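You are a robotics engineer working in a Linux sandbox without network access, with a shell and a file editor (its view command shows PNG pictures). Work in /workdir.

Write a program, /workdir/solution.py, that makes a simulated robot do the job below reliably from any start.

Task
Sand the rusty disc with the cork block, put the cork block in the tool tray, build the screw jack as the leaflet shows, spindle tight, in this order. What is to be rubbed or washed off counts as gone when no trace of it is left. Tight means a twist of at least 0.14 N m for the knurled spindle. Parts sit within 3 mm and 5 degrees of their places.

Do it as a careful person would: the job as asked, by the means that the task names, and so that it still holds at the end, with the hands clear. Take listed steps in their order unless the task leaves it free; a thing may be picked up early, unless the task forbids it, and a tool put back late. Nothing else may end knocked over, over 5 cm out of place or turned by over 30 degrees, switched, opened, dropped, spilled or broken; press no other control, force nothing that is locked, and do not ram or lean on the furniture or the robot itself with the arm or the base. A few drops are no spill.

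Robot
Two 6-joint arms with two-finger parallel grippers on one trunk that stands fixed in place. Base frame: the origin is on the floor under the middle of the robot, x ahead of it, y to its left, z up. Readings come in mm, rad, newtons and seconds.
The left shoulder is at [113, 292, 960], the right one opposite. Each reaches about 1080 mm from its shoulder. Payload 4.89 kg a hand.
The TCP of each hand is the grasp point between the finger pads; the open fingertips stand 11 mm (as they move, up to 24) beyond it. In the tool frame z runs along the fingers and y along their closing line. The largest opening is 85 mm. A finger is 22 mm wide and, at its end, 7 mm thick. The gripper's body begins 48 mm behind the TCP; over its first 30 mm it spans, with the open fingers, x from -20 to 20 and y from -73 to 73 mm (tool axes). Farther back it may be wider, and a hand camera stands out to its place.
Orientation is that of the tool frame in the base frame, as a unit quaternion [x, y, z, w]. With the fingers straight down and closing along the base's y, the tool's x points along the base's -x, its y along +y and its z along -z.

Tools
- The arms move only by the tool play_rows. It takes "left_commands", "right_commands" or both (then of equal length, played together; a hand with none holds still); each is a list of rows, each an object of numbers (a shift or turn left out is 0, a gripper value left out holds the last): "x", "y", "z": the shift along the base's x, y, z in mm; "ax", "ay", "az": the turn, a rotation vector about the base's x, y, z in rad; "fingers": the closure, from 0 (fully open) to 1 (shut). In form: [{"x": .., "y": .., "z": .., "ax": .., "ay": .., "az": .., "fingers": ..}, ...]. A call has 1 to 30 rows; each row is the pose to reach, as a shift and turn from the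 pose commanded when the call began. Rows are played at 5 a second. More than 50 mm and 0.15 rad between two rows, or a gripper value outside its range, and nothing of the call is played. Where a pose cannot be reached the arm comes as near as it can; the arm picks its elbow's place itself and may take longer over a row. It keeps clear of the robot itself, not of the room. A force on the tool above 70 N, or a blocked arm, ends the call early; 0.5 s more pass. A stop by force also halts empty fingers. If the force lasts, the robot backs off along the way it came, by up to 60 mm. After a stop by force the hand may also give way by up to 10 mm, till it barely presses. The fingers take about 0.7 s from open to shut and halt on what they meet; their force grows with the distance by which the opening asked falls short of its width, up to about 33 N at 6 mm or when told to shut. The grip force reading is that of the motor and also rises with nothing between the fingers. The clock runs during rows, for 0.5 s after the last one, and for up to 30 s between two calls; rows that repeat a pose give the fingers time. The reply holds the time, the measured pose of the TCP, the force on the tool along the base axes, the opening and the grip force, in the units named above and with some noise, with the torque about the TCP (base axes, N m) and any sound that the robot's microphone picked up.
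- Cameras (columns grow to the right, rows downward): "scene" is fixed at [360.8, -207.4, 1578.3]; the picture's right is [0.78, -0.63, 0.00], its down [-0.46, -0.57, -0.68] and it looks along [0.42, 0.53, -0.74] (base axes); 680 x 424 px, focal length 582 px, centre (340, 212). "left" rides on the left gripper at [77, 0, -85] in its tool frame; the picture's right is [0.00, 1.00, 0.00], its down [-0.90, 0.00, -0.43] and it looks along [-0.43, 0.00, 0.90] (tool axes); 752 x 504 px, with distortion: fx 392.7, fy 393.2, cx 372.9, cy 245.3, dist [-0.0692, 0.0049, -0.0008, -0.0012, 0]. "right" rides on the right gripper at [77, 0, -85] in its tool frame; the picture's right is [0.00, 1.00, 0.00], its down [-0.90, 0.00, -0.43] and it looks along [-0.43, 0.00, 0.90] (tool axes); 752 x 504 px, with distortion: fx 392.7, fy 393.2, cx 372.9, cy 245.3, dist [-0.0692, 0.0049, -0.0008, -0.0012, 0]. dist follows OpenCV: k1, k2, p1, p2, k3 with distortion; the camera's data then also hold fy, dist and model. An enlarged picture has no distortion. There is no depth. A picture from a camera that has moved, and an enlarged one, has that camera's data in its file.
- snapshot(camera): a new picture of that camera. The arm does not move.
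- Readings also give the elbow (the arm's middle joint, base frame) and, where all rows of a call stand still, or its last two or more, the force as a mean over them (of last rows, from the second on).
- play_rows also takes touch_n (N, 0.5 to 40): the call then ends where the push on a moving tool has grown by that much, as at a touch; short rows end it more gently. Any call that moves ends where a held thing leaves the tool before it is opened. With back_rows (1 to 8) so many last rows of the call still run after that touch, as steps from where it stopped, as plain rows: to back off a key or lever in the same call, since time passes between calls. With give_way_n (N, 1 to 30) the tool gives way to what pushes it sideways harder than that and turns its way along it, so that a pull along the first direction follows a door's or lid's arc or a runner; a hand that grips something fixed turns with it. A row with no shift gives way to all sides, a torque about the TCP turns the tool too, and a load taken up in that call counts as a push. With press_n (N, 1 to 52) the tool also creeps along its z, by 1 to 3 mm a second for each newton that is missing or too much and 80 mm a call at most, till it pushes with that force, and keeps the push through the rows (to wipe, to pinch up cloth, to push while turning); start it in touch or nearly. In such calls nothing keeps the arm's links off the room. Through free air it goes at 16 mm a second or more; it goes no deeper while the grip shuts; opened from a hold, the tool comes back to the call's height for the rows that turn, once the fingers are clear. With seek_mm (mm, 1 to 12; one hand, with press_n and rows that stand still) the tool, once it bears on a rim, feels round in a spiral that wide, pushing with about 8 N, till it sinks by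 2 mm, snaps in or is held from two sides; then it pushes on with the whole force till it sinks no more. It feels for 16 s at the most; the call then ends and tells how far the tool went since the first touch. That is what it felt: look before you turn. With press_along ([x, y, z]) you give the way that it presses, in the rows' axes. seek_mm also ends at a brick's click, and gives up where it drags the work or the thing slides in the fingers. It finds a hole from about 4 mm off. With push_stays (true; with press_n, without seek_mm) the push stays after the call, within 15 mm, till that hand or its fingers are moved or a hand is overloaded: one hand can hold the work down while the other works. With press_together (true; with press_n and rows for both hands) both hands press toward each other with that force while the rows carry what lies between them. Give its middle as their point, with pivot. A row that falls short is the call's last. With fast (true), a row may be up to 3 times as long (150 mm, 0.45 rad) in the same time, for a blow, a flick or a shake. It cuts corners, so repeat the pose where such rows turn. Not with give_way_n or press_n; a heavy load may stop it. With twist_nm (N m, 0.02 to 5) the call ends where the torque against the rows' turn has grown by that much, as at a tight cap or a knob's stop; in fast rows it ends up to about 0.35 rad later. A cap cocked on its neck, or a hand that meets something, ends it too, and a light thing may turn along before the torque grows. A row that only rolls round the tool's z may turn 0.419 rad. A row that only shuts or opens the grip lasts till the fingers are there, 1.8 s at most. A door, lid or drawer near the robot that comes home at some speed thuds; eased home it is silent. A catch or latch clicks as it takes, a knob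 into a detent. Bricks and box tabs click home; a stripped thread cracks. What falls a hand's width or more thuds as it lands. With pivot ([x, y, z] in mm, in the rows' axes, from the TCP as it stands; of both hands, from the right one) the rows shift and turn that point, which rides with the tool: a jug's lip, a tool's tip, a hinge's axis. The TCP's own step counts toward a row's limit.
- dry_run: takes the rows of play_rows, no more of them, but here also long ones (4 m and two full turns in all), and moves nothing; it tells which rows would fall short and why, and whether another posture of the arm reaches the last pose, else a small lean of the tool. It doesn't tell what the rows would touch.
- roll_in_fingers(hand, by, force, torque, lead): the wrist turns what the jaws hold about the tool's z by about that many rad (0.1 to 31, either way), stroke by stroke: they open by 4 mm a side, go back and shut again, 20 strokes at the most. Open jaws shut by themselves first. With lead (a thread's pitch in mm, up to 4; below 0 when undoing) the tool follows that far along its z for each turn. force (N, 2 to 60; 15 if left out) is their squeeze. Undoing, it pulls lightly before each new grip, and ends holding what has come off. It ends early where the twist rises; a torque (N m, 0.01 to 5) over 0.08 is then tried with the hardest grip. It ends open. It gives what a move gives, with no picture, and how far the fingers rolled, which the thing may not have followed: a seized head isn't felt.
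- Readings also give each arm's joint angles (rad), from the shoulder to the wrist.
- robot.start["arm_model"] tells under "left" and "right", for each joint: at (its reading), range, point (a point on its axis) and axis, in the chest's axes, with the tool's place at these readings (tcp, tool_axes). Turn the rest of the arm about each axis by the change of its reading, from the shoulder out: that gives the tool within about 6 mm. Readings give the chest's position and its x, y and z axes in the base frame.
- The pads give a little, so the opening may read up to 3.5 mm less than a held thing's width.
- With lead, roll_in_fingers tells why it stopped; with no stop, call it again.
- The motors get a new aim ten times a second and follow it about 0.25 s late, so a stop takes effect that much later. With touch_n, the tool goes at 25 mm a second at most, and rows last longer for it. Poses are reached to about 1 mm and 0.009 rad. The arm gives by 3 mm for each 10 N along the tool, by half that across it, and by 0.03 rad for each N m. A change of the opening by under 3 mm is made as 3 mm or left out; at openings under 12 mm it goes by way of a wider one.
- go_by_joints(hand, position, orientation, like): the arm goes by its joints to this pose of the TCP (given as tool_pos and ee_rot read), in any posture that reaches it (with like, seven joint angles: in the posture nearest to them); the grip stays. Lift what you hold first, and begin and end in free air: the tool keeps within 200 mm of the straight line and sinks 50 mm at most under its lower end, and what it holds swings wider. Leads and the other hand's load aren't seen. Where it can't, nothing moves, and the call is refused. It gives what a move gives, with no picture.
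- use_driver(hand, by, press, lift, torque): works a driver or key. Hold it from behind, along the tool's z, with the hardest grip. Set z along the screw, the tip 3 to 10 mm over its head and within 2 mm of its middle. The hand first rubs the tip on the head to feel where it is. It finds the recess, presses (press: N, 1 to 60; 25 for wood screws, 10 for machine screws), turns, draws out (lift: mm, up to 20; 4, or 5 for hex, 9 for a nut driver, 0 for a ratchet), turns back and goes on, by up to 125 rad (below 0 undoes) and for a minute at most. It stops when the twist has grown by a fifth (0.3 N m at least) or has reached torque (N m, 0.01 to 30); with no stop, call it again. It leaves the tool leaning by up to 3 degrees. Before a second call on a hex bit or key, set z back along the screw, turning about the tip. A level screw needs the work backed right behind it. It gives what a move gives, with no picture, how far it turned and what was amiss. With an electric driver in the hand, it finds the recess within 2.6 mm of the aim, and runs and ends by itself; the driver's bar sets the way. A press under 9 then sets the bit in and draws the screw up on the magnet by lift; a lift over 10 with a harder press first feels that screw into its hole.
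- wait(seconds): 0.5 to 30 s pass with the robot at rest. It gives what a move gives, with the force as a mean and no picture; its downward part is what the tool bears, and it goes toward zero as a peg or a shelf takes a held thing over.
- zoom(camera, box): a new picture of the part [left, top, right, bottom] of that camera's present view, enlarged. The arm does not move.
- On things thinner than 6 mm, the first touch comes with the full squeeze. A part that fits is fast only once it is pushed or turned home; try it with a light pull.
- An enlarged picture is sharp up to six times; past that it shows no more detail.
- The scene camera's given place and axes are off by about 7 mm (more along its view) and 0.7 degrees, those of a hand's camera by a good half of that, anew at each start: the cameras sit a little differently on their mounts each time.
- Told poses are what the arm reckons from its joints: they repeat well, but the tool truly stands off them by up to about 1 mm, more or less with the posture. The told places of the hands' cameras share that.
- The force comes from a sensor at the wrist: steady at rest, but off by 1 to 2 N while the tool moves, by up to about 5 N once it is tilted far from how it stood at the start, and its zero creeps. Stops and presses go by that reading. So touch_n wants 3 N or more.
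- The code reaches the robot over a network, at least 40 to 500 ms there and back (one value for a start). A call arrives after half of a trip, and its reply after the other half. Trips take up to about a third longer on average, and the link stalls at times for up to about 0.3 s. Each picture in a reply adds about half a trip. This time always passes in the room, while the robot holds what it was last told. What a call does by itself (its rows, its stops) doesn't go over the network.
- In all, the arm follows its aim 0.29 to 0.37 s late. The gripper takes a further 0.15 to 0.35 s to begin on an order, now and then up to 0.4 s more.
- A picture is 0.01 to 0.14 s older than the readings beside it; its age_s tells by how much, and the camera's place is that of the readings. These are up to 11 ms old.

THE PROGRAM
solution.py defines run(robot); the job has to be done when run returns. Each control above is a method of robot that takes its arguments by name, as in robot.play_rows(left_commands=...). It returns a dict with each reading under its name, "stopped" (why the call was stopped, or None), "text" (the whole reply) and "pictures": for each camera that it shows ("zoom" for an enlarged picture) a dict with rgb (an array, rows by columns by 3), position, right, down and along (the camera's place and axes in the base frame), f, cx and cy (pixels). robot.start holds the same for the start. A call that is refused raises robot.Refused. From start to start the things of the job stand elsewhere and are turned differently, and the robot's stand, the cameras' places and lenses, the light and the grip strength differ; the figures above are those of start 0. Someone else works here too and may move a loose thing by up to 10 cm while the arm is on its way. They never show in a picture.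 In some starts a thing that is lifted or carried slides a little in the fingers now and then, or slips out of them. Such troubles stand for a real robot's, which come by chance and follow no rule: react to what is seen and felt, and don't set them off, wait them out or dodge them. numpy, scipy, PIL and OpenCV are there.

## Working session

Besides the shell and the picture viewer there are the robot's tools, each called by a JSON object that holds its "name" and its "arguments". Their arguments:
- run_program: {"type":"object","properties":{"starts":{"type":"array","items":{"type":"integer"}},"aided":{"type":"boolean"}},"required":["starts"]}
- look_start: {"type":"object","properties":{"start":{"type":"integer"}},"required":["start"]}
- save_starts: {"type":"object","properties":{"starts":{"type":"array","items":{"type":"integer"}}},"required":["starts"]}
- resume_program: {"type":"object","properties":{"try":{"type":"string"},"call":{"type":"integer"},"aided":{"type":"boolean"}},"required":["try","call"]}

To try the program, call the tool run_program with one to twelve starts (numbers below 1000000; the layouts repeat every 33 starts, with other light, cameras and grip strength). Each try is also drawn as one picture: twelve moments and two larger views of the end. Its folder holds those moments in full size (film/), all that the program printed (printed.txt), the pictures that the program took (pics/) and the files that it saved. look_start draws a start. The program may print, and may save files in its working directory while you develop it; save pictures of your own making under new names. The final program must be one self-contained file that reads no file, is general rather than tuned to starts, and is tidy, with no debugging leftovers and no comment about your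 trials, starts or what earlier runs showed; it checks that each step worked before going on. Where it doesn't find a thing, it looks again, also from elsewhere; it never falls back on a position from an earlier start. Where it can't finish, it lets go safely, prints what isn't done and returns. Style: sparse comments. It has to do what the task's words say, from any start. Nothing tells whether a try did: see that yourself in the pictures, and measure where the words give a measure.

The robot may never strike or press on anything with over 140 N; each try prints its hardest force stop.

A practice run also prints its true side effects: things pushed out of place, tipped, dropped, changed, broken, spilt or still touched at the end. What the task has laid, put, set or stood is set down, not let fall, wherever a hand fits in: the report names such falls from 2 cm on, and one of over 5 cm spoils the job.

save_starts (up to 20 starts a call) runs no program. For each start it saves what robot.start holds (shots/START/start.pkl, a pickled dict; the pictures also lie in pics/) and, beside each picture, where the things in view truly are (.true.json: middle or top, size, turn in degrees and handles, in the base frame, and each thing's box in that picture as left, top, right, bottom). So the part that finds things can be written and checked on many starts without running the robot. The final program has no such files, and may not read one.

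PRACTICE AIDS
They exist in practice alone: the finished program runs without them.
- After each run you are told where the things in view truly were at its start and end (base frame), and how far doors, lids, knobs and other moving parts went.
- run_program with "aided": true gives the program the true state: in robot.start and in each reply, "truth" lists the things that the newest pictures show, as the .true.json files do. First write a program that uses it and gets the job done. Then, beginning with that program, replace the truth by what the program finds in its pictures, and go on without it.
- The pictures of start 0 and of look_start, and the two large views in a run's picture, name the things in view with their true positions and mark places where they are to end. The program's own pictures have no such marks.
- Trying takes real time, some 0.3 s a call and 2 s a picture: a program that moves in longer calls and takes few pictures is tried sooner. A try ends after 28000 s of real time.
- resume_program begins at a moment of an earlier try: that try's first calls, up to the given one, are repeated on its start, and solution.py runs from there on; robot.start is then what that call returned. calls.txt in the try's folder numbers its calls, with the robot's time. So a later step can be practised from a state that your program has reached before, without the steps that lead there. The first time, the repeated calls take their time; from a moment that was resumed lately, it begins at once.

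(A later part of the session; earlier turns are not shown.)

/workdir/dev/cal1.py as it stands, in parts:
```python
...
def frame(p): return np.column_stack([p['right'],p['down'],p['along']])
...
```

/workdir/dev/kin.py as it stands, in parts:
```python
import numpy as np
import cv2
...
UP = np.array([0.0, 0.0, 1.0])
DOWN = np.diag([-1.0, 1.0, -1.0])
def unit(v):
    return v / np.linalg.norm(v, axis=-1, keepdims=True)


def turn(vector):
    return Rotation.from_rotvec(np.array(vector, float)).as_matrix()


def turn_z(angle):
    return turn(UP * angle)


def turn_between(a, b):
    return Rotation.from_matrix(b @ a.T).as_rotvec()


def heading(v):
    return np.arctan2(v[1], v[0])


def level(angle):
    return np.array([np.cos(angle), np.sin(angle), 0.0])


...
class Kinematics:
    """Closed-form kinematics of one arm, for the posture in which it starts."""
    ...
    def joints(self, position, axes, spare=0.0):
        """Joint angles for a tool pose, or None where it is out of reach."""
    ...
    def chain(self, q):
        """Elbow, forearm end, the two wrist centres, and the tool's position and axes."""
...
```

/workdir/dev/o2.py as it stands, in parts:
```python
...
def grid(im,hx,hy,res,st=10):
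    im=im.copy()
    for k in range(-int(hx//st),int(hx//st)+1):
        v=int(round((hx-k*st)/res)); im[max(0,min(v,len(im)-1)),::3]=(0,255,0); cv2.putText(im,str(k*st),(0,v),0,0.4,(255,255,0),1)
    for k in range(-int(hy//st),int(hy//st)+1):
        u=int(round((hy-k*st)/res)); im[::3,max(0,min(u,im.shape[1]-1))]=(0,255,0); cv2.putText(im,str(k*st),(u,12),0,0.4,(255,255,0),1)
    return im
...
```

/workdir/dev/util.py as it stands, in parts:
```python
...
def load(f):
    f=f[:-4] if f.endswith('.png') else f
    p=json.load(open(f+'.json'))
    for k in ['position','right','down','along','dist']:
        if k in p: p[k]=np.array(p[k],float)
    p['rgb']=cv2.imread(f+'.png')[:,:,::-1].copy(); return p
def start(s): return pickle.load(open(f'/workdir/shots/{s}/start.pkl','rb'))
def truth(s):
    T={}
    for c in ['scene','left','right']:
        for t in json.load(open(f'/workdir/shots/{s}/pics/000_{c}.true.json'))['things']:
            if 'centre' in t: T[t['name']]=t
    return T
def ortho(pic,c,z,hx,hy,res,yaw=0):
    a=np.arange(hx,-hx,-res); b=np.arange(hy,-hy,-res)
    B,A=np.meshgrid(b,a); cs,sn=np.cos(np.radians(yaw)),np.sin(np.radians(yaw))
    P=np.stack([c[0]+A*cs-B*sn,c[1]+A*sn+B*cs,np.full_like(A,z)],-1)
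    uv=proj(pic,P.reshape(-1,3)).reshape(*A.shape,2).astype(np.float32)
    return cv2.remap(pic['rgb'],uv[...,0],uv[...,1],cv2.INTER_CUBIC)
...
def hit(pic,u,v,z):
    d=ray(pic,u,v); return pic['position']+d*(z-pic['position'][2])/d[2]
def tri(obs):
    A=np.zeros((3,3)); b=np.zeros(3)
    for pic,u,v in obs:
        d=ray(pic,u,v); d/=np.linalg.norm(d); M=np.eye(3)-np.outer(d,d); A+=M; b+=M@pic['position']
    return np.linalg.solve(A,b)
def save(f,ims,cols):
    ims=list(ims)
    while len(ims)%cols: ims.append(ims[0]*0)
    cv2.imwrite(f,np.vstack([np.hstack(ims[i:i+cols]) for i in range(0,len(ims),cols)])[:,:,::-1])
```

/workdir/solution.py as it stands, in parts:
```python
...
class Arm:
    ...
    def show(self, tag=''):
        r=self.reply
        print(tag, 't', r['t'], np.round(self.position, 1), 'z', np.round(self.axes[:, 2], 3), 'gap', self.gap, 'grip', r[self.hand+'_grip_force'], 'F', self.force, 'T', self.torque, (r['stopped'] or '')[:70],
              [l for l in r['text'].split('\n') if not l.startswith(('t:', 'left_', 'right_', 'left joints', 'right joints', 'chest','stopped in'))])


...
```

View /workdir/dev/m.png

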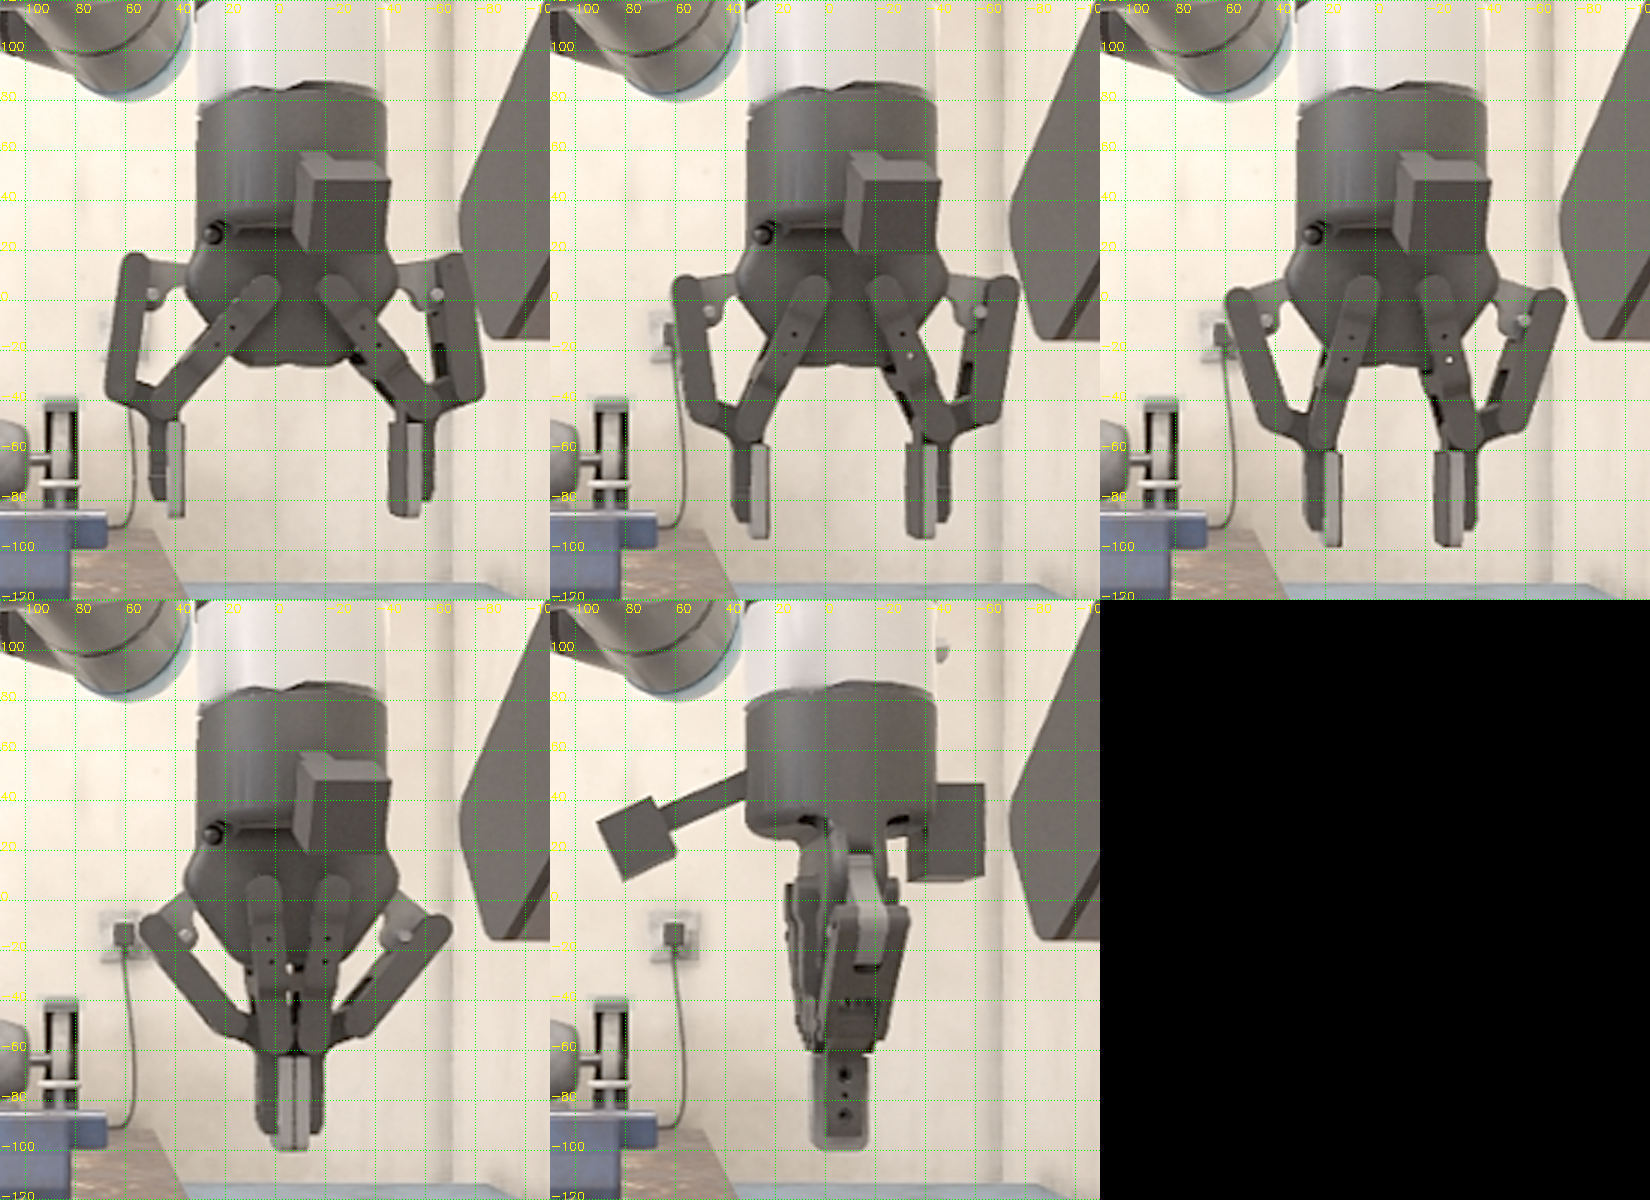

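```bash
cd /workdir; cat > dev/o6.py <<'E'
from util import *
P={s:start(s)['pictures']['scene'] for s in range(12)}
B=np.array([820,310,740])
print('cab front top corner',tri([(P[1],525,133),(P[3],449,106),(P[7],415,77)])-B)
print('cab back top corner',tri([(P[3],297,63),(P[7],178,28)])-B)
print('table corner',hit(P[1],490,257,740)-B,hit(P[3],433,212,740)-B, hit(P[2],530,258,740)-B,hit(P[2],440,42,740)-B)
from o2 import grid
ims=[]
for z in [780,900]:
    ims.append(grid(ortho(start(3)['pictures']['left'],B+[-350,350,0],z,300,300,1),300,300,1,50))
ims.append(grid(ortho(P[3],B+[-100,0,0],740,600,600,2),600,600,2,100))
save('dev/m.png',ims,3)
E
python3 dev/o6.py
```

```text
cab front top corner [-179.96286937 -387.95248806  210.51203883]
cab back top corner [ 242.4276545  -325.29137915  250.89461159]
table corner [-235.79197058 -288.72552165    0.        ] [-199.75366147 -331.78822866    0.        ] [-2.05628526e+02 -3.38412766e+02 -1.13686838e-13] [ 277.93909862 -341.81977386    0.        ]
```

View /workdir/dev/m.png

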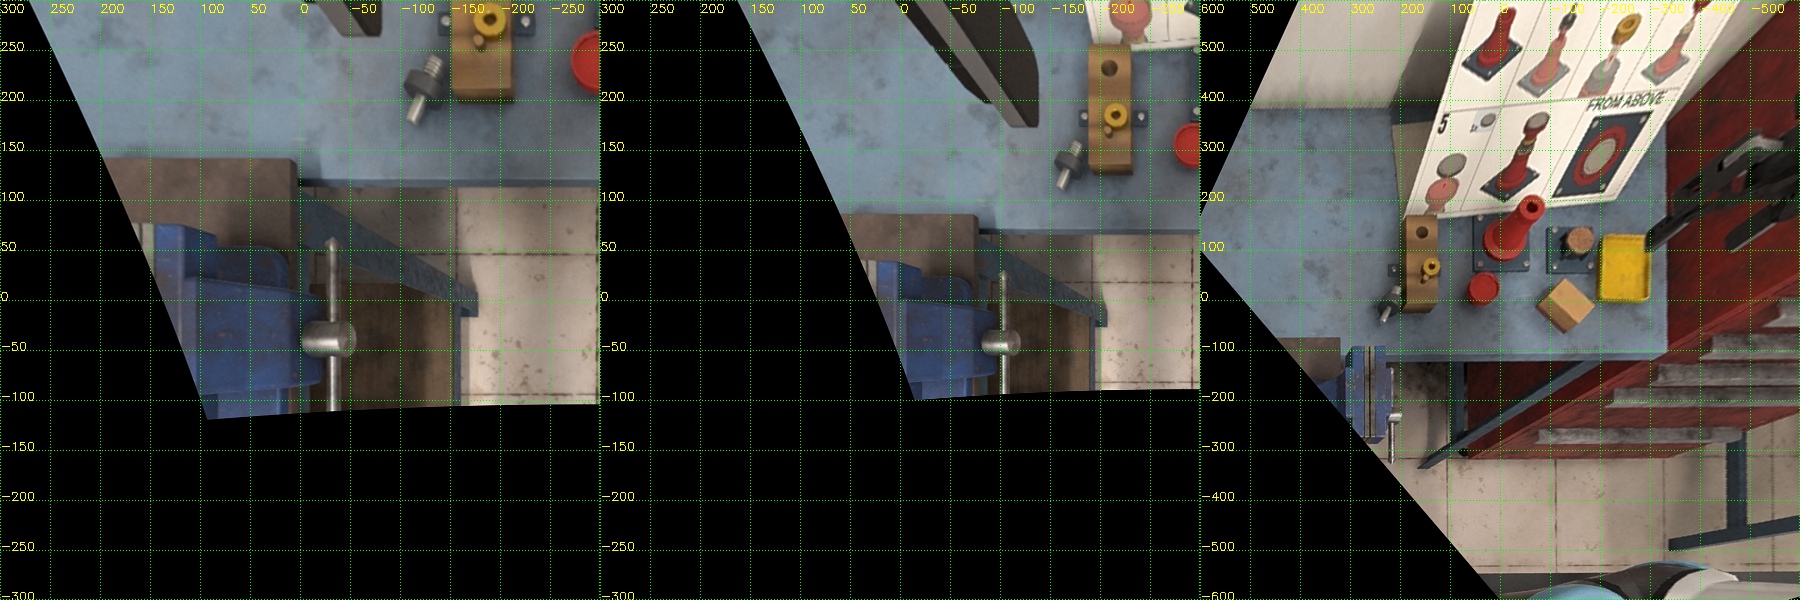

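```bash
cd /workdir; cat >> dev/util.py <<'E'
def Rz2(a):
    c,s=np.cos(np.radians(a)),np.sin(np.radians(a)); return np.array([[c,-s,0],[s,c,0],[0,0,1]])
def body(s):
    d=truth(s%33)['rusty disc']; B=np.array(d['centre'])+Rz2(d['yaw'])@[15,135,0]; B[2]=740
    return B,d['yaw']
E
cat > dev/o7.py <<'E'
from util import *
for s in range(36):
    st=start(s); p=st['pictures']['scene']; B,y=body(s); R=Rz2(y); T=truth(s)
    a=hit(p,p['cx'],p['cy'],760)
    print(s,B[:2].round(),'aim',(R.T@(a-B))[:2].round(),*[(n.split()[-1],*(R.T@(np.array(T[n]['centre'])-B))[:2].round().astype(int).tolist()) for n in ['cork block','knurled spindle','jack saddle','thrust ring','tool tray'] if n in T])
E
python3 dev/o7.py
```

```text
0 [870. 260.] aim [-38. 117.] ('block', -106, -67) ('spindle', -23, -75) ('saddle', -126, 64) ('ring', -4, 166) ('tray', -11, -237)
1 [820. 310.] aim [  37. -150.] ('block', -162, -115) ('spindle', 27, 275) ('saddle', -77, -30) ('ring', -48, 170) ('tray', -70, -240)
2 [820. 310.] aim [-45. -42.] ('block', -100, -20) ('spindle', -148, 65) ('saddle', -20, 83) ('ring', -66, 175) ('tray', -133, -156)
3 [820. 310.] aim [ -44. -164.] ('block', -135, -112) ('spindle', -135, 230) ('saddle', -105, 50) ('ring', -74, 159) ('tray', -57, -235)
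4 [920. 310.] aim [ -73. -165.] ('block', -154, 42) ('spindle', 35, 121) ('saddle', -114, -142) ('ring', -95, 170) ('tray', -126, -251)
5 [870. 410.] aim [ -31. -218.] ('block', -87, -33) ('spindle', -202, 107) ('saddle', -109, 75) ('ring', 0, 166) ('tray', -76, -243)
6 [820. 310.] aim [-109.   -9.] ('block', -162, 43) ('spindle', -35, 241) ('saddle', -72, 62) ('ring', -95, 170) ('tray', -70, -253)
7 [820. 310.] aim [ -93. -157.] ('block', -131, -62) ('spindle', -32, 107) ('saddle', -135, 79) ('ring', -70, 181) ('tray', -117, -203)
8 [ 870. -289.] aim [-106. -145.] ('block', -133, -66) ('spindle', 8, 115) ('saddle', -91, 263) ('ring', -95, 170) ('tray', -127, -238)
9 [870. 310.] aim [ -40. -131.] ('block', -155, -14) ('spindle', -121, 87) ('saddle', -3, 265) ('ring', -95, 170) ('tray', -132, -159)
10 [870. 310.] aim [ 59. -74.] ('block', -129, -127) ('spindle', -15, 228) ('saddle', -72, 68) ('ring', -95, 170) ('tray', -48, -251)
11 [870. 260.] aim [-74.  -9.] ('block', -157, -72) ('spindle', -78, 290) ('saddle', -78, 55) ('ring', -72, 176)
12 [820. 310.] aim [-111.  127.] ('block', -154, 90) ('spindle', -81, 231) ('saddle', -196, 204) ('ring', -95, 170) ('tray', -74, -230)
13 [869. 259.] aim [ 41. 120.] ('block', -115, -31) ('spindle', -143, 81) ('saddle', -3, 335) ('ring', -75, 162)
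14 [820. 260.] aim [  -9. -146.] ('block', -104, -31) ('spindle', 12, 243) ('saddle', -136, -134) ('ring', -95, 170) ('tray', -60, -247)
15 [870. 410.] aim [ -81. -203.] ('block', -132, -140) ('spindle', -130, -75) ('saddle', -170, 78) ('ring', -57, 176) ('tray', -45, -262)
16 [820. 310.] aim [ -49. -159.] ('block', -139, -93) ('spindle', -177, 163) ('saddle', -126, 29) ('ring', -73, 169) ('tray', -143, -215)
17 [ 764. -466.] aim [-107.  -93.] ('block', -151, -12) ('spindle', -44, 297) ('saddle', -69, 41) ('ring', -66, 175) ('tray', -111, -209)
18 [820. 260.] aim [ -46. -266.] ('block', -95, -72) ('spindle', -193, -80) ('saddle', -158, 78) ('ring', -54, 161) ('tray', -121, -215)
19 [870. 360.] aim [-73. -74.] ('block', -97, -78) ('spindle', -95, 226) ('saddle', -77, 14) ('ring', -95, 170) ('tray', -107, -255)
20 [920. 360.] aim [ -99. -163.] ('block', -141, -104) ('spindle', 10, 118) ('saddle', -198, 0) ('ring', -48, 163) ('tray', -68, -247)
21 [870. 260.] aim [-68.  57.] ('block', -102, -117) ('spindle', -56, 254) ('saddle', -118, 58) ('ring', -45, 157)
22 [820. 410.] aim [-103. -145.] ('block', -141, -137) ('spindle', -154, 5) ('saddle', -155, 243) ('ring', -66, 177) ('tray', -117, -258)
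23 [820. 360.] aim [ -45. -114.] ('block', -137, -73) ('spindle', -71, 14) ('saddle', -138, 247) ('ring', -68, 170) ('tray', -77, -242)
24 [870. 260.] aim [-27. -88.] ('block', -109, -130) ('spindle', -79, 253) ('saddle', -91, 44) ('ring', -63, 168)
25 [870. 260.] aim [ 66. -61.] ('block', -114, -87) ('spindle', -63, 240) ('saddle', -120, 53) ('ring', -95, 170) ('tray', -87, -251)
26 [820. 260.] aim [-57. 102.] ('block', -137, -24) ('spindle', -86, 234) ('saddle', -122, 79) ('ring', -69, 168) ('tray', -93, -236)
27 [820. 360.] aim [ -36. -135.] ('block', -116, -78) ('spindle', -187, 94) ('saddle', -125, 248) ('ring', -70, 176) ('tray', -107, -245)
28 [820. 310.] aim [-103.  -73.] ('block', -136, -132) ('spindle', -123, 40) ('saddle', -105, 294) ('ring', -51, 168) ('tray', -60, -256)
29 [820. 310.] aim [ -10. -234.] ('block', -152, 83) ('spindle', -147, -137) ('saddle', -69, -33) ('ring', -69, 162) ('tray', -30, -238)
30 [820. 310.] aim [ -44. -139.] ('block', -84, -7) ('spindle', -75, 260) ('saddle', -164, -13) ('ring', -67, 157) ('tray', -13, -230)
31 [820. 310.] aim [ -74. -208.] ('block', -132, -73) ('spindle', -56, -70) ('saddle', 14, 102) ('ring', -68, 175) ('tray', -41, -234)
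32 [870. 260.] aim [ -64. -207.] ('block', -141, -96) ('spindle', 14, 71) ('saddle', -146, 51) ('ring', -65, 160)
33 [870. 260.] aim [-120.  -57.] ('block', -106, -67) ('spindle', -23, -75) ('saddle', -126, 64) ('ring', -4, 166)
34 [820. 310.] aim [ -76. -142.] ('block', -162, -115) ('spindle', 27, 275) ('saddle', -77, -30) ('ring', -48, 170) ('tray', -70, -240)
35 [820. 310.] aim [  -5. -222.] ('block', -100, -20) ('spindle', -148, 65) ('saddle', -20, 83) ('ring', -66, 175) ('tray', -133, -156)
```

```bash
cd /workdir; mkdir -p dev/src; cp dev/kin.py dev/src/a_kin.py; cat > dev/src/b_shapes.py <<'E'


def circle(radius, z, x=0.0, y=0.0):
    angles = np.linspace(0, 2 * np.pi, int(np.clip(2.4 * radius, 10, 56)), endpoint=False)
    cos, sin = np.cos(angles), np.sin(angles)
    return np.column_stack([x + radius * cos, y + radius * sin, z + 0 * cos, -sin, cos, 0 * cos])


def segment(a, b, pitch=4.0):
    a, b = np.array(a, float), np.array(b, float)
    count = max(2, int(np.linalg.norm(b - a) / pitch))
    points = np.linspace(a, b, 2 * count + 1)[1::2]
    return np.hstack([points, np.tile(unit(b - a), (count, 1))])


def rectangle(half_x, half_y, z, corner=2.0):
    x, y = half_x - corner, half_y - corner
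    return np.vstack([[*segment([-x, s * half_y, z], [x, s * half_y, z]),
                       *segment([s * half_x, -y, z], [s * half_x, y, z])] for s in (-1, 1)])


def corners(half_x, half_y):
    return [(a * half_x, b * half_y) for a in (-1, 1) for b in (-1, 1)]


def spots(radii, z):
    return np.vstack([circle(radius, z)[:, :3] for radius in radii])


def patch(half_x, half_y, z):
    return np.array([[x, y, z] for x in np.linspace(-half_x, half_x, 7) for y in np.linspace(-half_y, half_y, 5)])


class Shape:
    """A thing's solids, the edges that show in pictures and sample points of its colour, in its own frame.

    Boxes are (x, y, z0, z1, half_x, half_y) and drums (x, y, z0, z1, radius); flanks are the drums
    (z0, z1, radius) about the z axis whose outlines show.
    """

    def __init__(self, boxes=(), drums=(), edges=(), flanks=(), colour=None, skin=None):
        solids = [(*box, 0.0) for box in boxes] + [(*drum[:4], 0.0, 0.0, drum[4]) for drum in drums]
        x, y, z0, z1, half_x, half_y, self.radii = np.array(solids, float).T
        self.centres = np.column_stack([x, y, (z0 + z1) / 2])
        self.halves = np.column_stack([half_x, half_y, (z1 - z0) / 2])
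        self.extent = np.max(np.linalg.norm(abs(self.centres) + self.halves, axis=1) + self.radii)
        self.edges = np.vstack(edges) if edges else np.zeros((0, 6))
        self.flanks, self.colour, self.skin = flanks, colour, skin

    def distance(self, points):
        d = abs(points[:, None] - self.centres) - self.halves
        flat = np.hypot(np.maximum(d[..., 0], 0), np.maximum(d[..., 1], 0))
        flat += np.minimum(np.maximum(d[..., 0], d[..., 1]), 0) - self.radii
        outside = np.hypot(np.maximum(flat, 0), np.maximum(d[..., 2], 0))
        return (outside + np.minimum(np.maximum(flat, d[..., 2]), 0)).min(axis=1)

    def outline(self, eye):
        lines = [self.edges]
        for z0, z1, radius in self.flanks:
            spread = np.arccos(min(radius / max(np.hypot(*eye[:2]), 1e-6), 1.0))
            if spread > 0.5:
                for foot in (radius * level(heading(eye) + s * spread) for s in (-1, 1)):
                    lines.append(segment(foot + z0 * UP, foot + z1 * UP, 2.0))
        return np.vstack(lines)


BODY_TOP = 75.0
DISC_SEAT = 20.0
RACK_TOP = 28.0
TRAY_FLOOR = 4.0

# The fixtures and the tray have their origin at table level; the spindle's z runs from thread to pin.
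SHAPES = {
    "body": Shape(
        boxes=[(0, 0, 0, 5, 55, 55)],
        drums=[(0, 0, 5, 14, 38), (0, 0, 14, 18, 33), (0, 0, 18, 32, 28), (0, 0, 32, 47, 25), (0, 0, 47, 61, 22),
               (0, 0, 61, 75, 23), *[(x, y, 5, 9, 5.5) for x, y in corners(45.5, 45.5)]],
        edges=[circle(23, 75), circle(10.6, 74.3), circle(38, 14), circle(38, 5), rectangle(55, 55, 5),
               *[circle(5.4, 9, x, y) for x, y in corners(45.5, 45.5)]],
        colour="red", skin=np.vstack([spots([14, 20], 75), spots([35], 16.5)])),
    "holder": Shape(
        boxes=[(0, 0, 0, 4, 45, 45)],
        drums=[(0, 0, 4, 20, 20), *[(x, y, 4, 24, 4.3) for x, y in corners(20.3, 20.3)],
               *[(x, y, 4, 8, 5.5) for x, y in corners(36, 36)]],
        edges=[rectangle(45, 45, 4), *[circle(5.4, 8, x, y) for x, y in corners(36, 36)]]),
    "rack": Shape(
        boxes=[(0, 0, 0, 28, 82, 30), (0, 0, 0, 3, 11, 51)],
        drums=[(-40, 0, 28, 39, 5), (0, 42, 3, 6, 4.5), (0, -42, 3, 6, 4.5)],
        edges=[rectangle(82, 30, 28), rectangle(82, 30, 0), circle(11.5, 28, 55), circle(5, 39, -40),
               circle(4.5, 6, 0, 42), circle(4.5, 6, 0, -42)],
        colour="wood", skin=patch(76, 25, 28)),
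    "tray": Shape(
        boxes=[(0, 0, 0, 4, 62.5, 47.5), *[(s * 61, 0, 0, 14, 1.5, 47.5) for s in (-1, 1)],
               *[(0, s * 46, 0, 14, 62.5, 1.5) for s in (-1, 1)]],
        edges=[rectangle(62.5, 47.5, 13, 12), rectangle(59.5, 44.5, 13.5, 12)],
        colour="yellow", skin=patch(52, 38, 4)),
    "block": Shape(
        boxes=[(0, 0, -16, 16, 40, 24)],
        edges=[rectangle(39.3, 23.3, 15.3, 3), rectangle(40, 24, -15.5, 3),
               *[segment([x, y, -12], [x, y, 12]) for x, y in corners(39.3, 23.3)]],
        colour="wood", skin=patch(35, 19, 16)),
    "disc": Shape(
        drums=[(0, 0, -3.5, 3.5, 25)], edges=[circle(24.6, 3.5), circle(24.6, -3.5)],
        colour="wood", skin=spots([6, 13, 21], 3.5)),
    "ring": Shape(
        drums=[(0, 0, -5.5, 5.5, 16)], flanks=[(-5, 5, 16)],
        edges=[circle(15.7, 5.2), circle(15.7, -5.2), circle(6.7, 4.8)],
        colour="yellow", skin=spots([9.5, 13], 5.5)),
    "saddle": Shape(
        drums=[(0, 0, 3, 14, 29), (0, 0, -14, 3, 14)], flanks=[(3, 14, 29), (-14, 3, 14)],
        edges=[circle(29, 14), circle(26, 14), circle(29, 3), circle(14, -14)],
        colour="red", skin=np.vstack([spots([8, 18], 14), spots([27.5], 14)])),
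    "spindle": Shape(
        drums=[(0, 0, -8, 8, 20), (0, 0, -31, -8, 10), (0, 0, 8, 37, 6)],
        flanks=[(-8, 8, 19.8), (-30, -9, 9.5), (9, 36, 6)],
        edges=[circle(19.8, -8), circle(19.8, 8), circle(9, -31), circle(5.5, 37)],
        colour="steel", skin=np.array([[0, 0, z] for z in np.linspace(-28, 34, 22)])),
}

# Room to leave free around the job, in a frame at the foot of the jack with x toward the leaflet:
# the table, the wall, the furniture beyond the table's right end and the bench to the left.
ROOM = Shape(boxes=[(0, 0, -200, 0, 2000, 2000), (780, 0, 0, 2000, 500, 2000),
                    (200, -870, 0, 230, 440, 500), (300, -950, 0, 700, 380, 500),
                    (-700, 820, 0, 90, 490, 500), (-390, 450, 0, 190, 130, 200)])
LEAFLET = Shape(boxes=[(-100, 0, 0, 340, 100, 320)])
LEAFLET_LEAN = 0.55


class Thing:
    def __init__(self, name, position, axes, shape=None):
        self.name, self.position, self.axes = name, np.array(position, float), axes
        self.shape = shape or SHAPES[name]

    def at(self, position=None, axes=None):
        return Thing(self.name, self.position if position is None else position,
                     self.axes if axes is None else axes, self.shape)

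    def place(self, points):
        return self.position + np.asarray(points, float) @ self.axes.T

    def local(self, points):
        return (points - self.position) @ self.axes

    def distance(self, points):
        return self.shape.distance(self.local(points))

    @property
    def axis(self):
        return self.axes[:, 2]


def fingertip(gap):
    """How far the fingertips stand beyond the TCP."""
    return np.sqrt(57 ** 2 - (gap / 2 - 6.3) ** 2) - 33


def hand_spheres(gap):
    """The hand as spheres (x, y, z, radius) in the tool frame."""
    tip, half = fingertip(gap), gap / 2
    finger = [(x, half + y, tip - 0.5, 0.5) for x in (-10, 0, 10) for y in (0.5, 6.5)]
    finger += [(x, half + 3.5, tip - z, 3.5) for x in (-7.5, 0, 7.5) for z in np.arange(4, 38, 6)]
    finger += [(x, half + 9, tip - z, 4) for x in (-4, 4) for z in np.arange(10, 42, 6)]
    for x in (-1, 1):
        finger += [(8 * x, half + y, tip - z, 9) for y, z in ((8, 47), (17, 50), (26, 53))]
        finger += list(np.linspace((12 * x, half + 6, tip - 48, 9), (12 * x, 13, -80, 9), 5))
        finger += list(np.linspace((7 * x, half + 26, tip - 53, 10), (7 * x, 61, -82, 10), 5))
    finger += [(0, 10, -70, 22), (0, 22, -85, 23), (-40, 8, -98, 20), (-40, 8, -110, 20)]
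    rest = [(31 * np.cos(a), 31 * np.sin(a), -106, 11) for a in np.arange(0, 6.2, 0.52)]
    rest += [(81, 0, -101, 25), (55, 0, -114, 12), (0, 0, -135, 44), (0, 0, -170, 48), (0, 0, -205, 50)]
    return np.vstack([finger, np.array(finger) * [1, -1, 1, 1], rest])


def clearance(spheres, things):
    least = np.inf
    for thing in things:
        near = spheres[np.linalg.norm(spheres[:, :3] - thing.position, axis=1)
                       < thing.shape.extent + spheres[:, 3] + 30]
        if len(near):
            least = min(least, (thing.distance(near[:, :3]) - near[:, 3]).min())
    return min(least, 30.0)
E
cat > dev/src/c_arm.py <<'E'


CAMERA = np.array([77.0, 0.0, -85.0])
CAMERA_TILT = 0.445
OPEN = 85.0
JOINTS = [0, 1, 3, 4, 5, 6]


class Trouble(Exception):
    pass


def tool_axes(yaw, lean=0.0, toward=0.0):
    """Fingers down with the camera looking along yaw, then tipped so that they point toward a heading."""
    return turn(-lean * level(toward + np.pi / 2)) @ turn_z(yaw) @ DOWN


class Arm:
    def __init__(self, robot, hand):
        self.robot, self.hand = robot, hand
        self.kinematics = Kinematics(robot.start["arm_model"][hand], np.array(robot.start["chest position"]))
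        self.note(robot.start)

    def note(self, reply):
        self.position = np.array(reply[self.hand + "_tool_pos"])
        self.axes = Rotation.from_quat(reply[self.hand + "_ee_rot"]).as_matrix()
        self.q = np.array(reply[self.hand + "_joint angles"])[JOINTS]
        self.gap = reply[self.hand + "_finger_gap"]
        self.force = np.array(reply[self.hand + "_contact_force"])
        return reply

    def play(self, poses, gap=None, **options):
        rows = []
        for position, axes in poses:
            values = [*(position - self.position), *turn_between(self.axes, axes)]
            rows.append(dict(zip(("x", "y", "z", "ax", "ay", "az"), map(float, values))))
            if gap is not None:
                rows[-1]["fingers"] = float(np.clip(1 - gap / OPEN, 0, 1))
        return self.note(self.robot.play_rows(**{self.hand + "_commands": rows}, **options))["stopped"]

    def line(self, position, axes=None, step=30.0, rest=0, **options):
        axes = self.axes if axes is None else axes
        shift, rotation = position - self.position, turn_between(self.axes, axes)
        count = min(int(max(np.linalg.norm(shift) / step, np.linalg.norm(rotation) / 0.1)) + 1, 30 - rest)
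        parts = np.r_[np.arange(1, count + 1) / count, np.ones(rest)]
        return self.play([(self.position + t * shift, turn(t * rotation) @ self.axes) for t in parts], **options)

    def grip(self, gap):
        self.play([(self.position, self.axes)] * 2, gap)

    def follow(self, path, gap=None):
        """Goes along a finely sampled path of joint angles."""
        fine = [self.kinematics.pose(q) for q in path]
        poses, last = [], (self.position, self.axes)
        for pose, ahead in zip(fine, fine[1:]):
            if np.linalg.norm(ahead[0] - last[0]) > 42 or np.linalg.norm(turn_between(last[1], ahead[1])) > 0.135:
                poses.append(pose)
                last = pose
        poses += [fine[-1]] * 2
        for part in np.array_split(np.arange(len(poses)), (len(poses) - 1) // 22 + 1):
            stopped = self.play([poses[i] for i in part], gap)
            if stopped:
                return stopped

    def spheres(self, q, gap, load=None):
        """The arm as spheres in the base frame; load is a held thing, placed in the tool frame."""
        elbow, forearm_end, first, second, position, axes = self.kinematics.chain(q)
        hand = hand_spheres(round(gap))
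        if load is not None:
            hand = np.vstack([hand, np.pad(load.place(load.shape.edges[:, :3]), ((0, 0), (0, 1)))])
        links = [(*p, 70) for p in (*np.linspace(elbow, forearm_end, 7), first, second)]
        return np.vstack([np.column_stack([position + hand[:, :3] @ axes.T, hand[:, 3]]), links])

    def route(self, goal, things, gap, load=None):
        """The lowest arc of joint angles to the goal that keeps clear of things, or None."""
        ends = [clearance(self.spheres(q, gap, load), things) for q in (self.q, goal)]
        for rise in (0.0, 0.04, 0.08, 0.13, 0.2, 0.3):
            lift = np.array([0, -rise, 0, -rise, 0, 0])
            marks = np.array([self.q, self.q + lift, goal + lift, goal])
            lengths = abs(np.diff(marks, axis=0)) @ [900, 900, 600, 340, 240, 100] + 1e-6
            along = np.r_[0, np.cumsum(lengths)]
            stations = np.linspace(0, along[-1], int(along[-1] / 3) + 2)
            path = np.column_stack([np.interp(stations, along, joint) for joint in marks.T])
            wanted = np.minimum(np.minimum(ends[0] - 1 + stations / 8, ends[1] - 1 + stations[::-1] / 8), 14)
            if all(clearance(self.spheres(q, gap, load), things) >= need for q, need in zip(path[::4], wanted[::4])):
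                return path
        return None
E
sed -i 's/^def hand_spheres/@lru_cache\ndef hand_spheres/' dev/src/b_shapes.py
sed -i 's/^import numpy as np$/from functools import lru_cache\nfrom itertools import product\n\nimport cv2\nimport numpy as np\nfrom scipy.optimize import least_squares/; 2d' dev/src/a_kin.py; head -12 dev/src/a_kin.py
cat > dev/e6.py <<'E'

def viewpoint(arm, target, distance, things, yaw=None, slant=0.0, row=-0.19):
    outward = heading(target - arm.kinematics.base)
    options = []
    for spin, lean, back in product(np.radians([0, -45, 45, -90, 90, -135, 135, -165, 165]), np.radians([-15, 0, 15, 30, 45]), (0, 0.12)):
        axes = tool_axes(outward + spin, lean, outward)
        sight = axes @ [-np.sin(CAMERA_TILT + row + back), 0, np.cos(CAMERA_TILT + row + back)]
        position = target - distance * sight - axes @ CAMERA
        q = arm.kinematics.joints(position, axes, 0.1)
        if q is None: continue
        cost = abs(np.arccos(-sight[2]) - slant) + back + 0.05 * abs(q - arm.q).max()
        if yaw is not None: cost += abs(spin - yaw)
        options.append((cost, q))
    for cost, q in sorted(options, key=lambda o: o[0]):
        if clearance(arm.spheres(q, OPEN), things) > 20:
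            return q
def run(robot):
    T={t['name']:t for t in robot.start['truth'] if 'centre' in t}; d=T['rusty disc']; W=turn_z(np.radians(d['yaw']))
    B=np.array(d['centre'])+W@[15,135,0]; B[2]=740
    hand='left' if B[1]>0 else 'right'
    A=Arm(robot,hand); O=Arm(robot,'right' if hand=='left' else 'left')
    room=Thing('room',B,W,ROOM)
    things=[room,Thing('leaflet',room.place([60,0,0]),W@turn([0,LEAFLET_LEAN,0])@turn_z(np.pi),LEAFLET),Thing('body',B,W)]
    k=O.kinematics
    O.follow(O.route(k.joints(k.base+[405,110*k.side,170],tool_axes(0)),[],85))
    def look(target,dist,**kw):
        q=viewpoint(A,np.array(target,float),dist,things,**kw)
        if q is None: print('none'); return
        st=A.follow(A.route(q,things,85))
        if st: print(st)
        o=robot.snapshot(camera=hand)
        for t in o['truth']:
            if t['name']=='jack leaflet': T['leaflet']=t
    sc=robot.start['pictures']['scene']
    look(sc['position']+sc['along']*(760-sc['position'][2])/sc['along'][2],480,yaw=0)
    for y in (210,20,-170): look(room.place([-75,y,15]),340)
    for yaw,sl in ((-1.6,0.2),(0,0.75),(0,0),(1.6,0.2),(2.9,0.2)): look(room.place([-10,-45,35]),215,yaw=yaw,slant=sl)
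    for n in ['cork block','knurled spindle','jack saddle','thrust ring']: look(T[n]['centre'],190,slant=0.42,row=-0.05)
    L=T.get('leaflet'); print(L and (np.round(room.local(np.array(L['centre']))).tolist(),L['yaw']-d['yaw'],L['size'],L['tilt']))
E
cat dev/src/[abc]_*.py dev/e6.py > solution.py
```

```text
from functools import lru_cache
from itertools import product

import cv2
import numpy as np
from scipy.optimize import least_squares
from scipy.spatial.transform import Rotation

UP = np.array([0.0, 0.0, 1.0])
DOWN = np.diag([-1.0, 1.0, -1.0])
```

{"name": "run_program", "arguments": {"starts": [8,4], "aided": true}}

```text
start 8: the program ran to its end; ended at 44 s after 28 calls; force stops 0; side effects: none; picture: runs/011_start8/film.png
truly, at the start (base frame, mm): cork block middle [729.0, -242.0, 756.0], turned -171.0 degrees; rusty disc middle [764.0, -374.0, 763.0], turned -45.0 degrees; tool tray top [612.0, -367.0, 744.0], turned -129.0 degrees; thrust ring middle [923.0, -102.0, 773.0], turned -135.0 degrees; jack saddle middle [992.0, -39.0, 754.0], turned -62.0 degrees; knurled spindle middle [957.0, -213.0, 760.0], turned 113.0 degrees; tool tray middle [612.0, -367.0, 747.0], turned -129.0 degrees; bottom left small parts cabinet drawer middle [576.0, -817.0, 1008.0], slid to 0.0 (shut 0.0, open 125.0); vice screw bar middle [788.0, 181.0, 846.0], turned to 0.0 degrees (shut 0.0, open 200.0); vice jaw middle [841.0, 233.0, 870.0], slid to 0.0 (shut 0.0, open 80.0); top tool cabinet drawer middle [332.0, -756.0, 872.0], slid to 0.0 (shut 0.0, open 375.0)
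truly, at the end (base frame, mm): cork block middle [729.0, -242.0, 756.0], turned -171.0 degrees; rusty disc middle [764.0, -374.0, 763.0], turned -45.0 degrees; tool tray top [612.0, -367.0, 744.0], turned -129.0 degrees; thrust ring middle [923.0, -102.0, 773.0], turned -135.0 degrees; jack saddle middle [992.0, -39.0, 754.0], turned -62.0 degrees; knurled spindle middle [957.0, -213.0, 760.0], turned 113.0 degrees; jack leaflet middle [1009.0, -395.0, 873.0], turned -137.0 degrees; vice screw bar middle [788.0, 181.0, 846.0], turned to 0.0 degrees (shut 0.0, open 200.0); vice jaw middle [841.0, 233.0, 870.0], slid to 0.0 (shut 0.0, open 80.0); tool tray middle [612.0, -367.0, 747.0], turned -129.0 degrees
truly, parts that move: bottom left small parts cabinet drawer slides from 0 (shut) to 125 (open) mm: 0 at the start, 0 to 0 on the way, 0 at the end; vice screw bar turns from 0 (shut) to 200 (open) degrees: 0 at the start, 0 to 0 on the way, 0 at the end; vice jaw slides from 0 (shut) to 80 (open) mm: 0 at the start, 0 to 0 on the way, 0 at the end; top tool cabinet drawer slides from 0 (shut) to 375 (open) mm: 0 at the start, 0 to 0 on the way, 0 at the end
([173.0, 23.0, 133.0], -92.0, [420.0, 193.0, 265.0], 0)

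start 4: the program ran to its end; ended at 48 s after 29 calls; force stops 0; side effects: none; picture: runs/011_start4/film.png
truly, at the start (base frame, mm): cork block middle [766.0, 352.0, 756.0], turned 109.0 degrees; rusty disc middle [905.0, 175.0, 763.0], turned 0.0 degrees; tool tray top [794.0, 59.0, 744.0], turned -88.0 degrees; thrust ring middle [825.0, 480.0, 773.0], turned -90.0 degrees; jack saddle middle [806.0, 168.0, 754.0], turned -17.0 degrees; knurled spindle middle [955.0, 431.0, 762.0], turned -168.0 degrees; vice screw bar middle [530.0, 585.0, 846.0], turned to 0.0 degrees (shut 0.0, open 200.0); vice jaw middle [530.0, 660.0, 870.0], slid to 0.0 (shut 0.0, open 80.0); tool tray middle [794.0, 59.0, 747.0], turned -88.0 degrees
truly, at the end (base frame, mm): cork block middle [766.0, 352.0, 756.0], turned 109.0 degrees; rusty disc middle [905.0, 175.0, 763.0], turned 0.0 degrees; tool tray top [794.0, 59.0, 744.0], turned -88.0 degrees; thrust ring middle [825.0, 480.0, 773.0], turned -90.0 degrees; jack saddle middle [806.0, 168.0, 754.0], turned -17.0 degrees; knurled spindle middle [955.0, 431.0, 762.0], turned -168.0 degrees; jack leaflet middle [1093.0, 289.0, 873.0], turned -91.0 degrees; tool tray middle [794.0, 59.0, 747.0], turned -88.0 degrees
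truly, parts that move: vice screw bar turns from 0 (shut) to 200 (open) degrees: 0 at the start, 0 to 0 on the way, 0 at the end; vice jaw slides from 0 (shut) to 80 (open) mm: 0 at the start, 0 to 0 on the way, 0 at the end
([173.0, -21.0, 133.0], -91.0, [420.0, 193.0, 265.0], 0)
```

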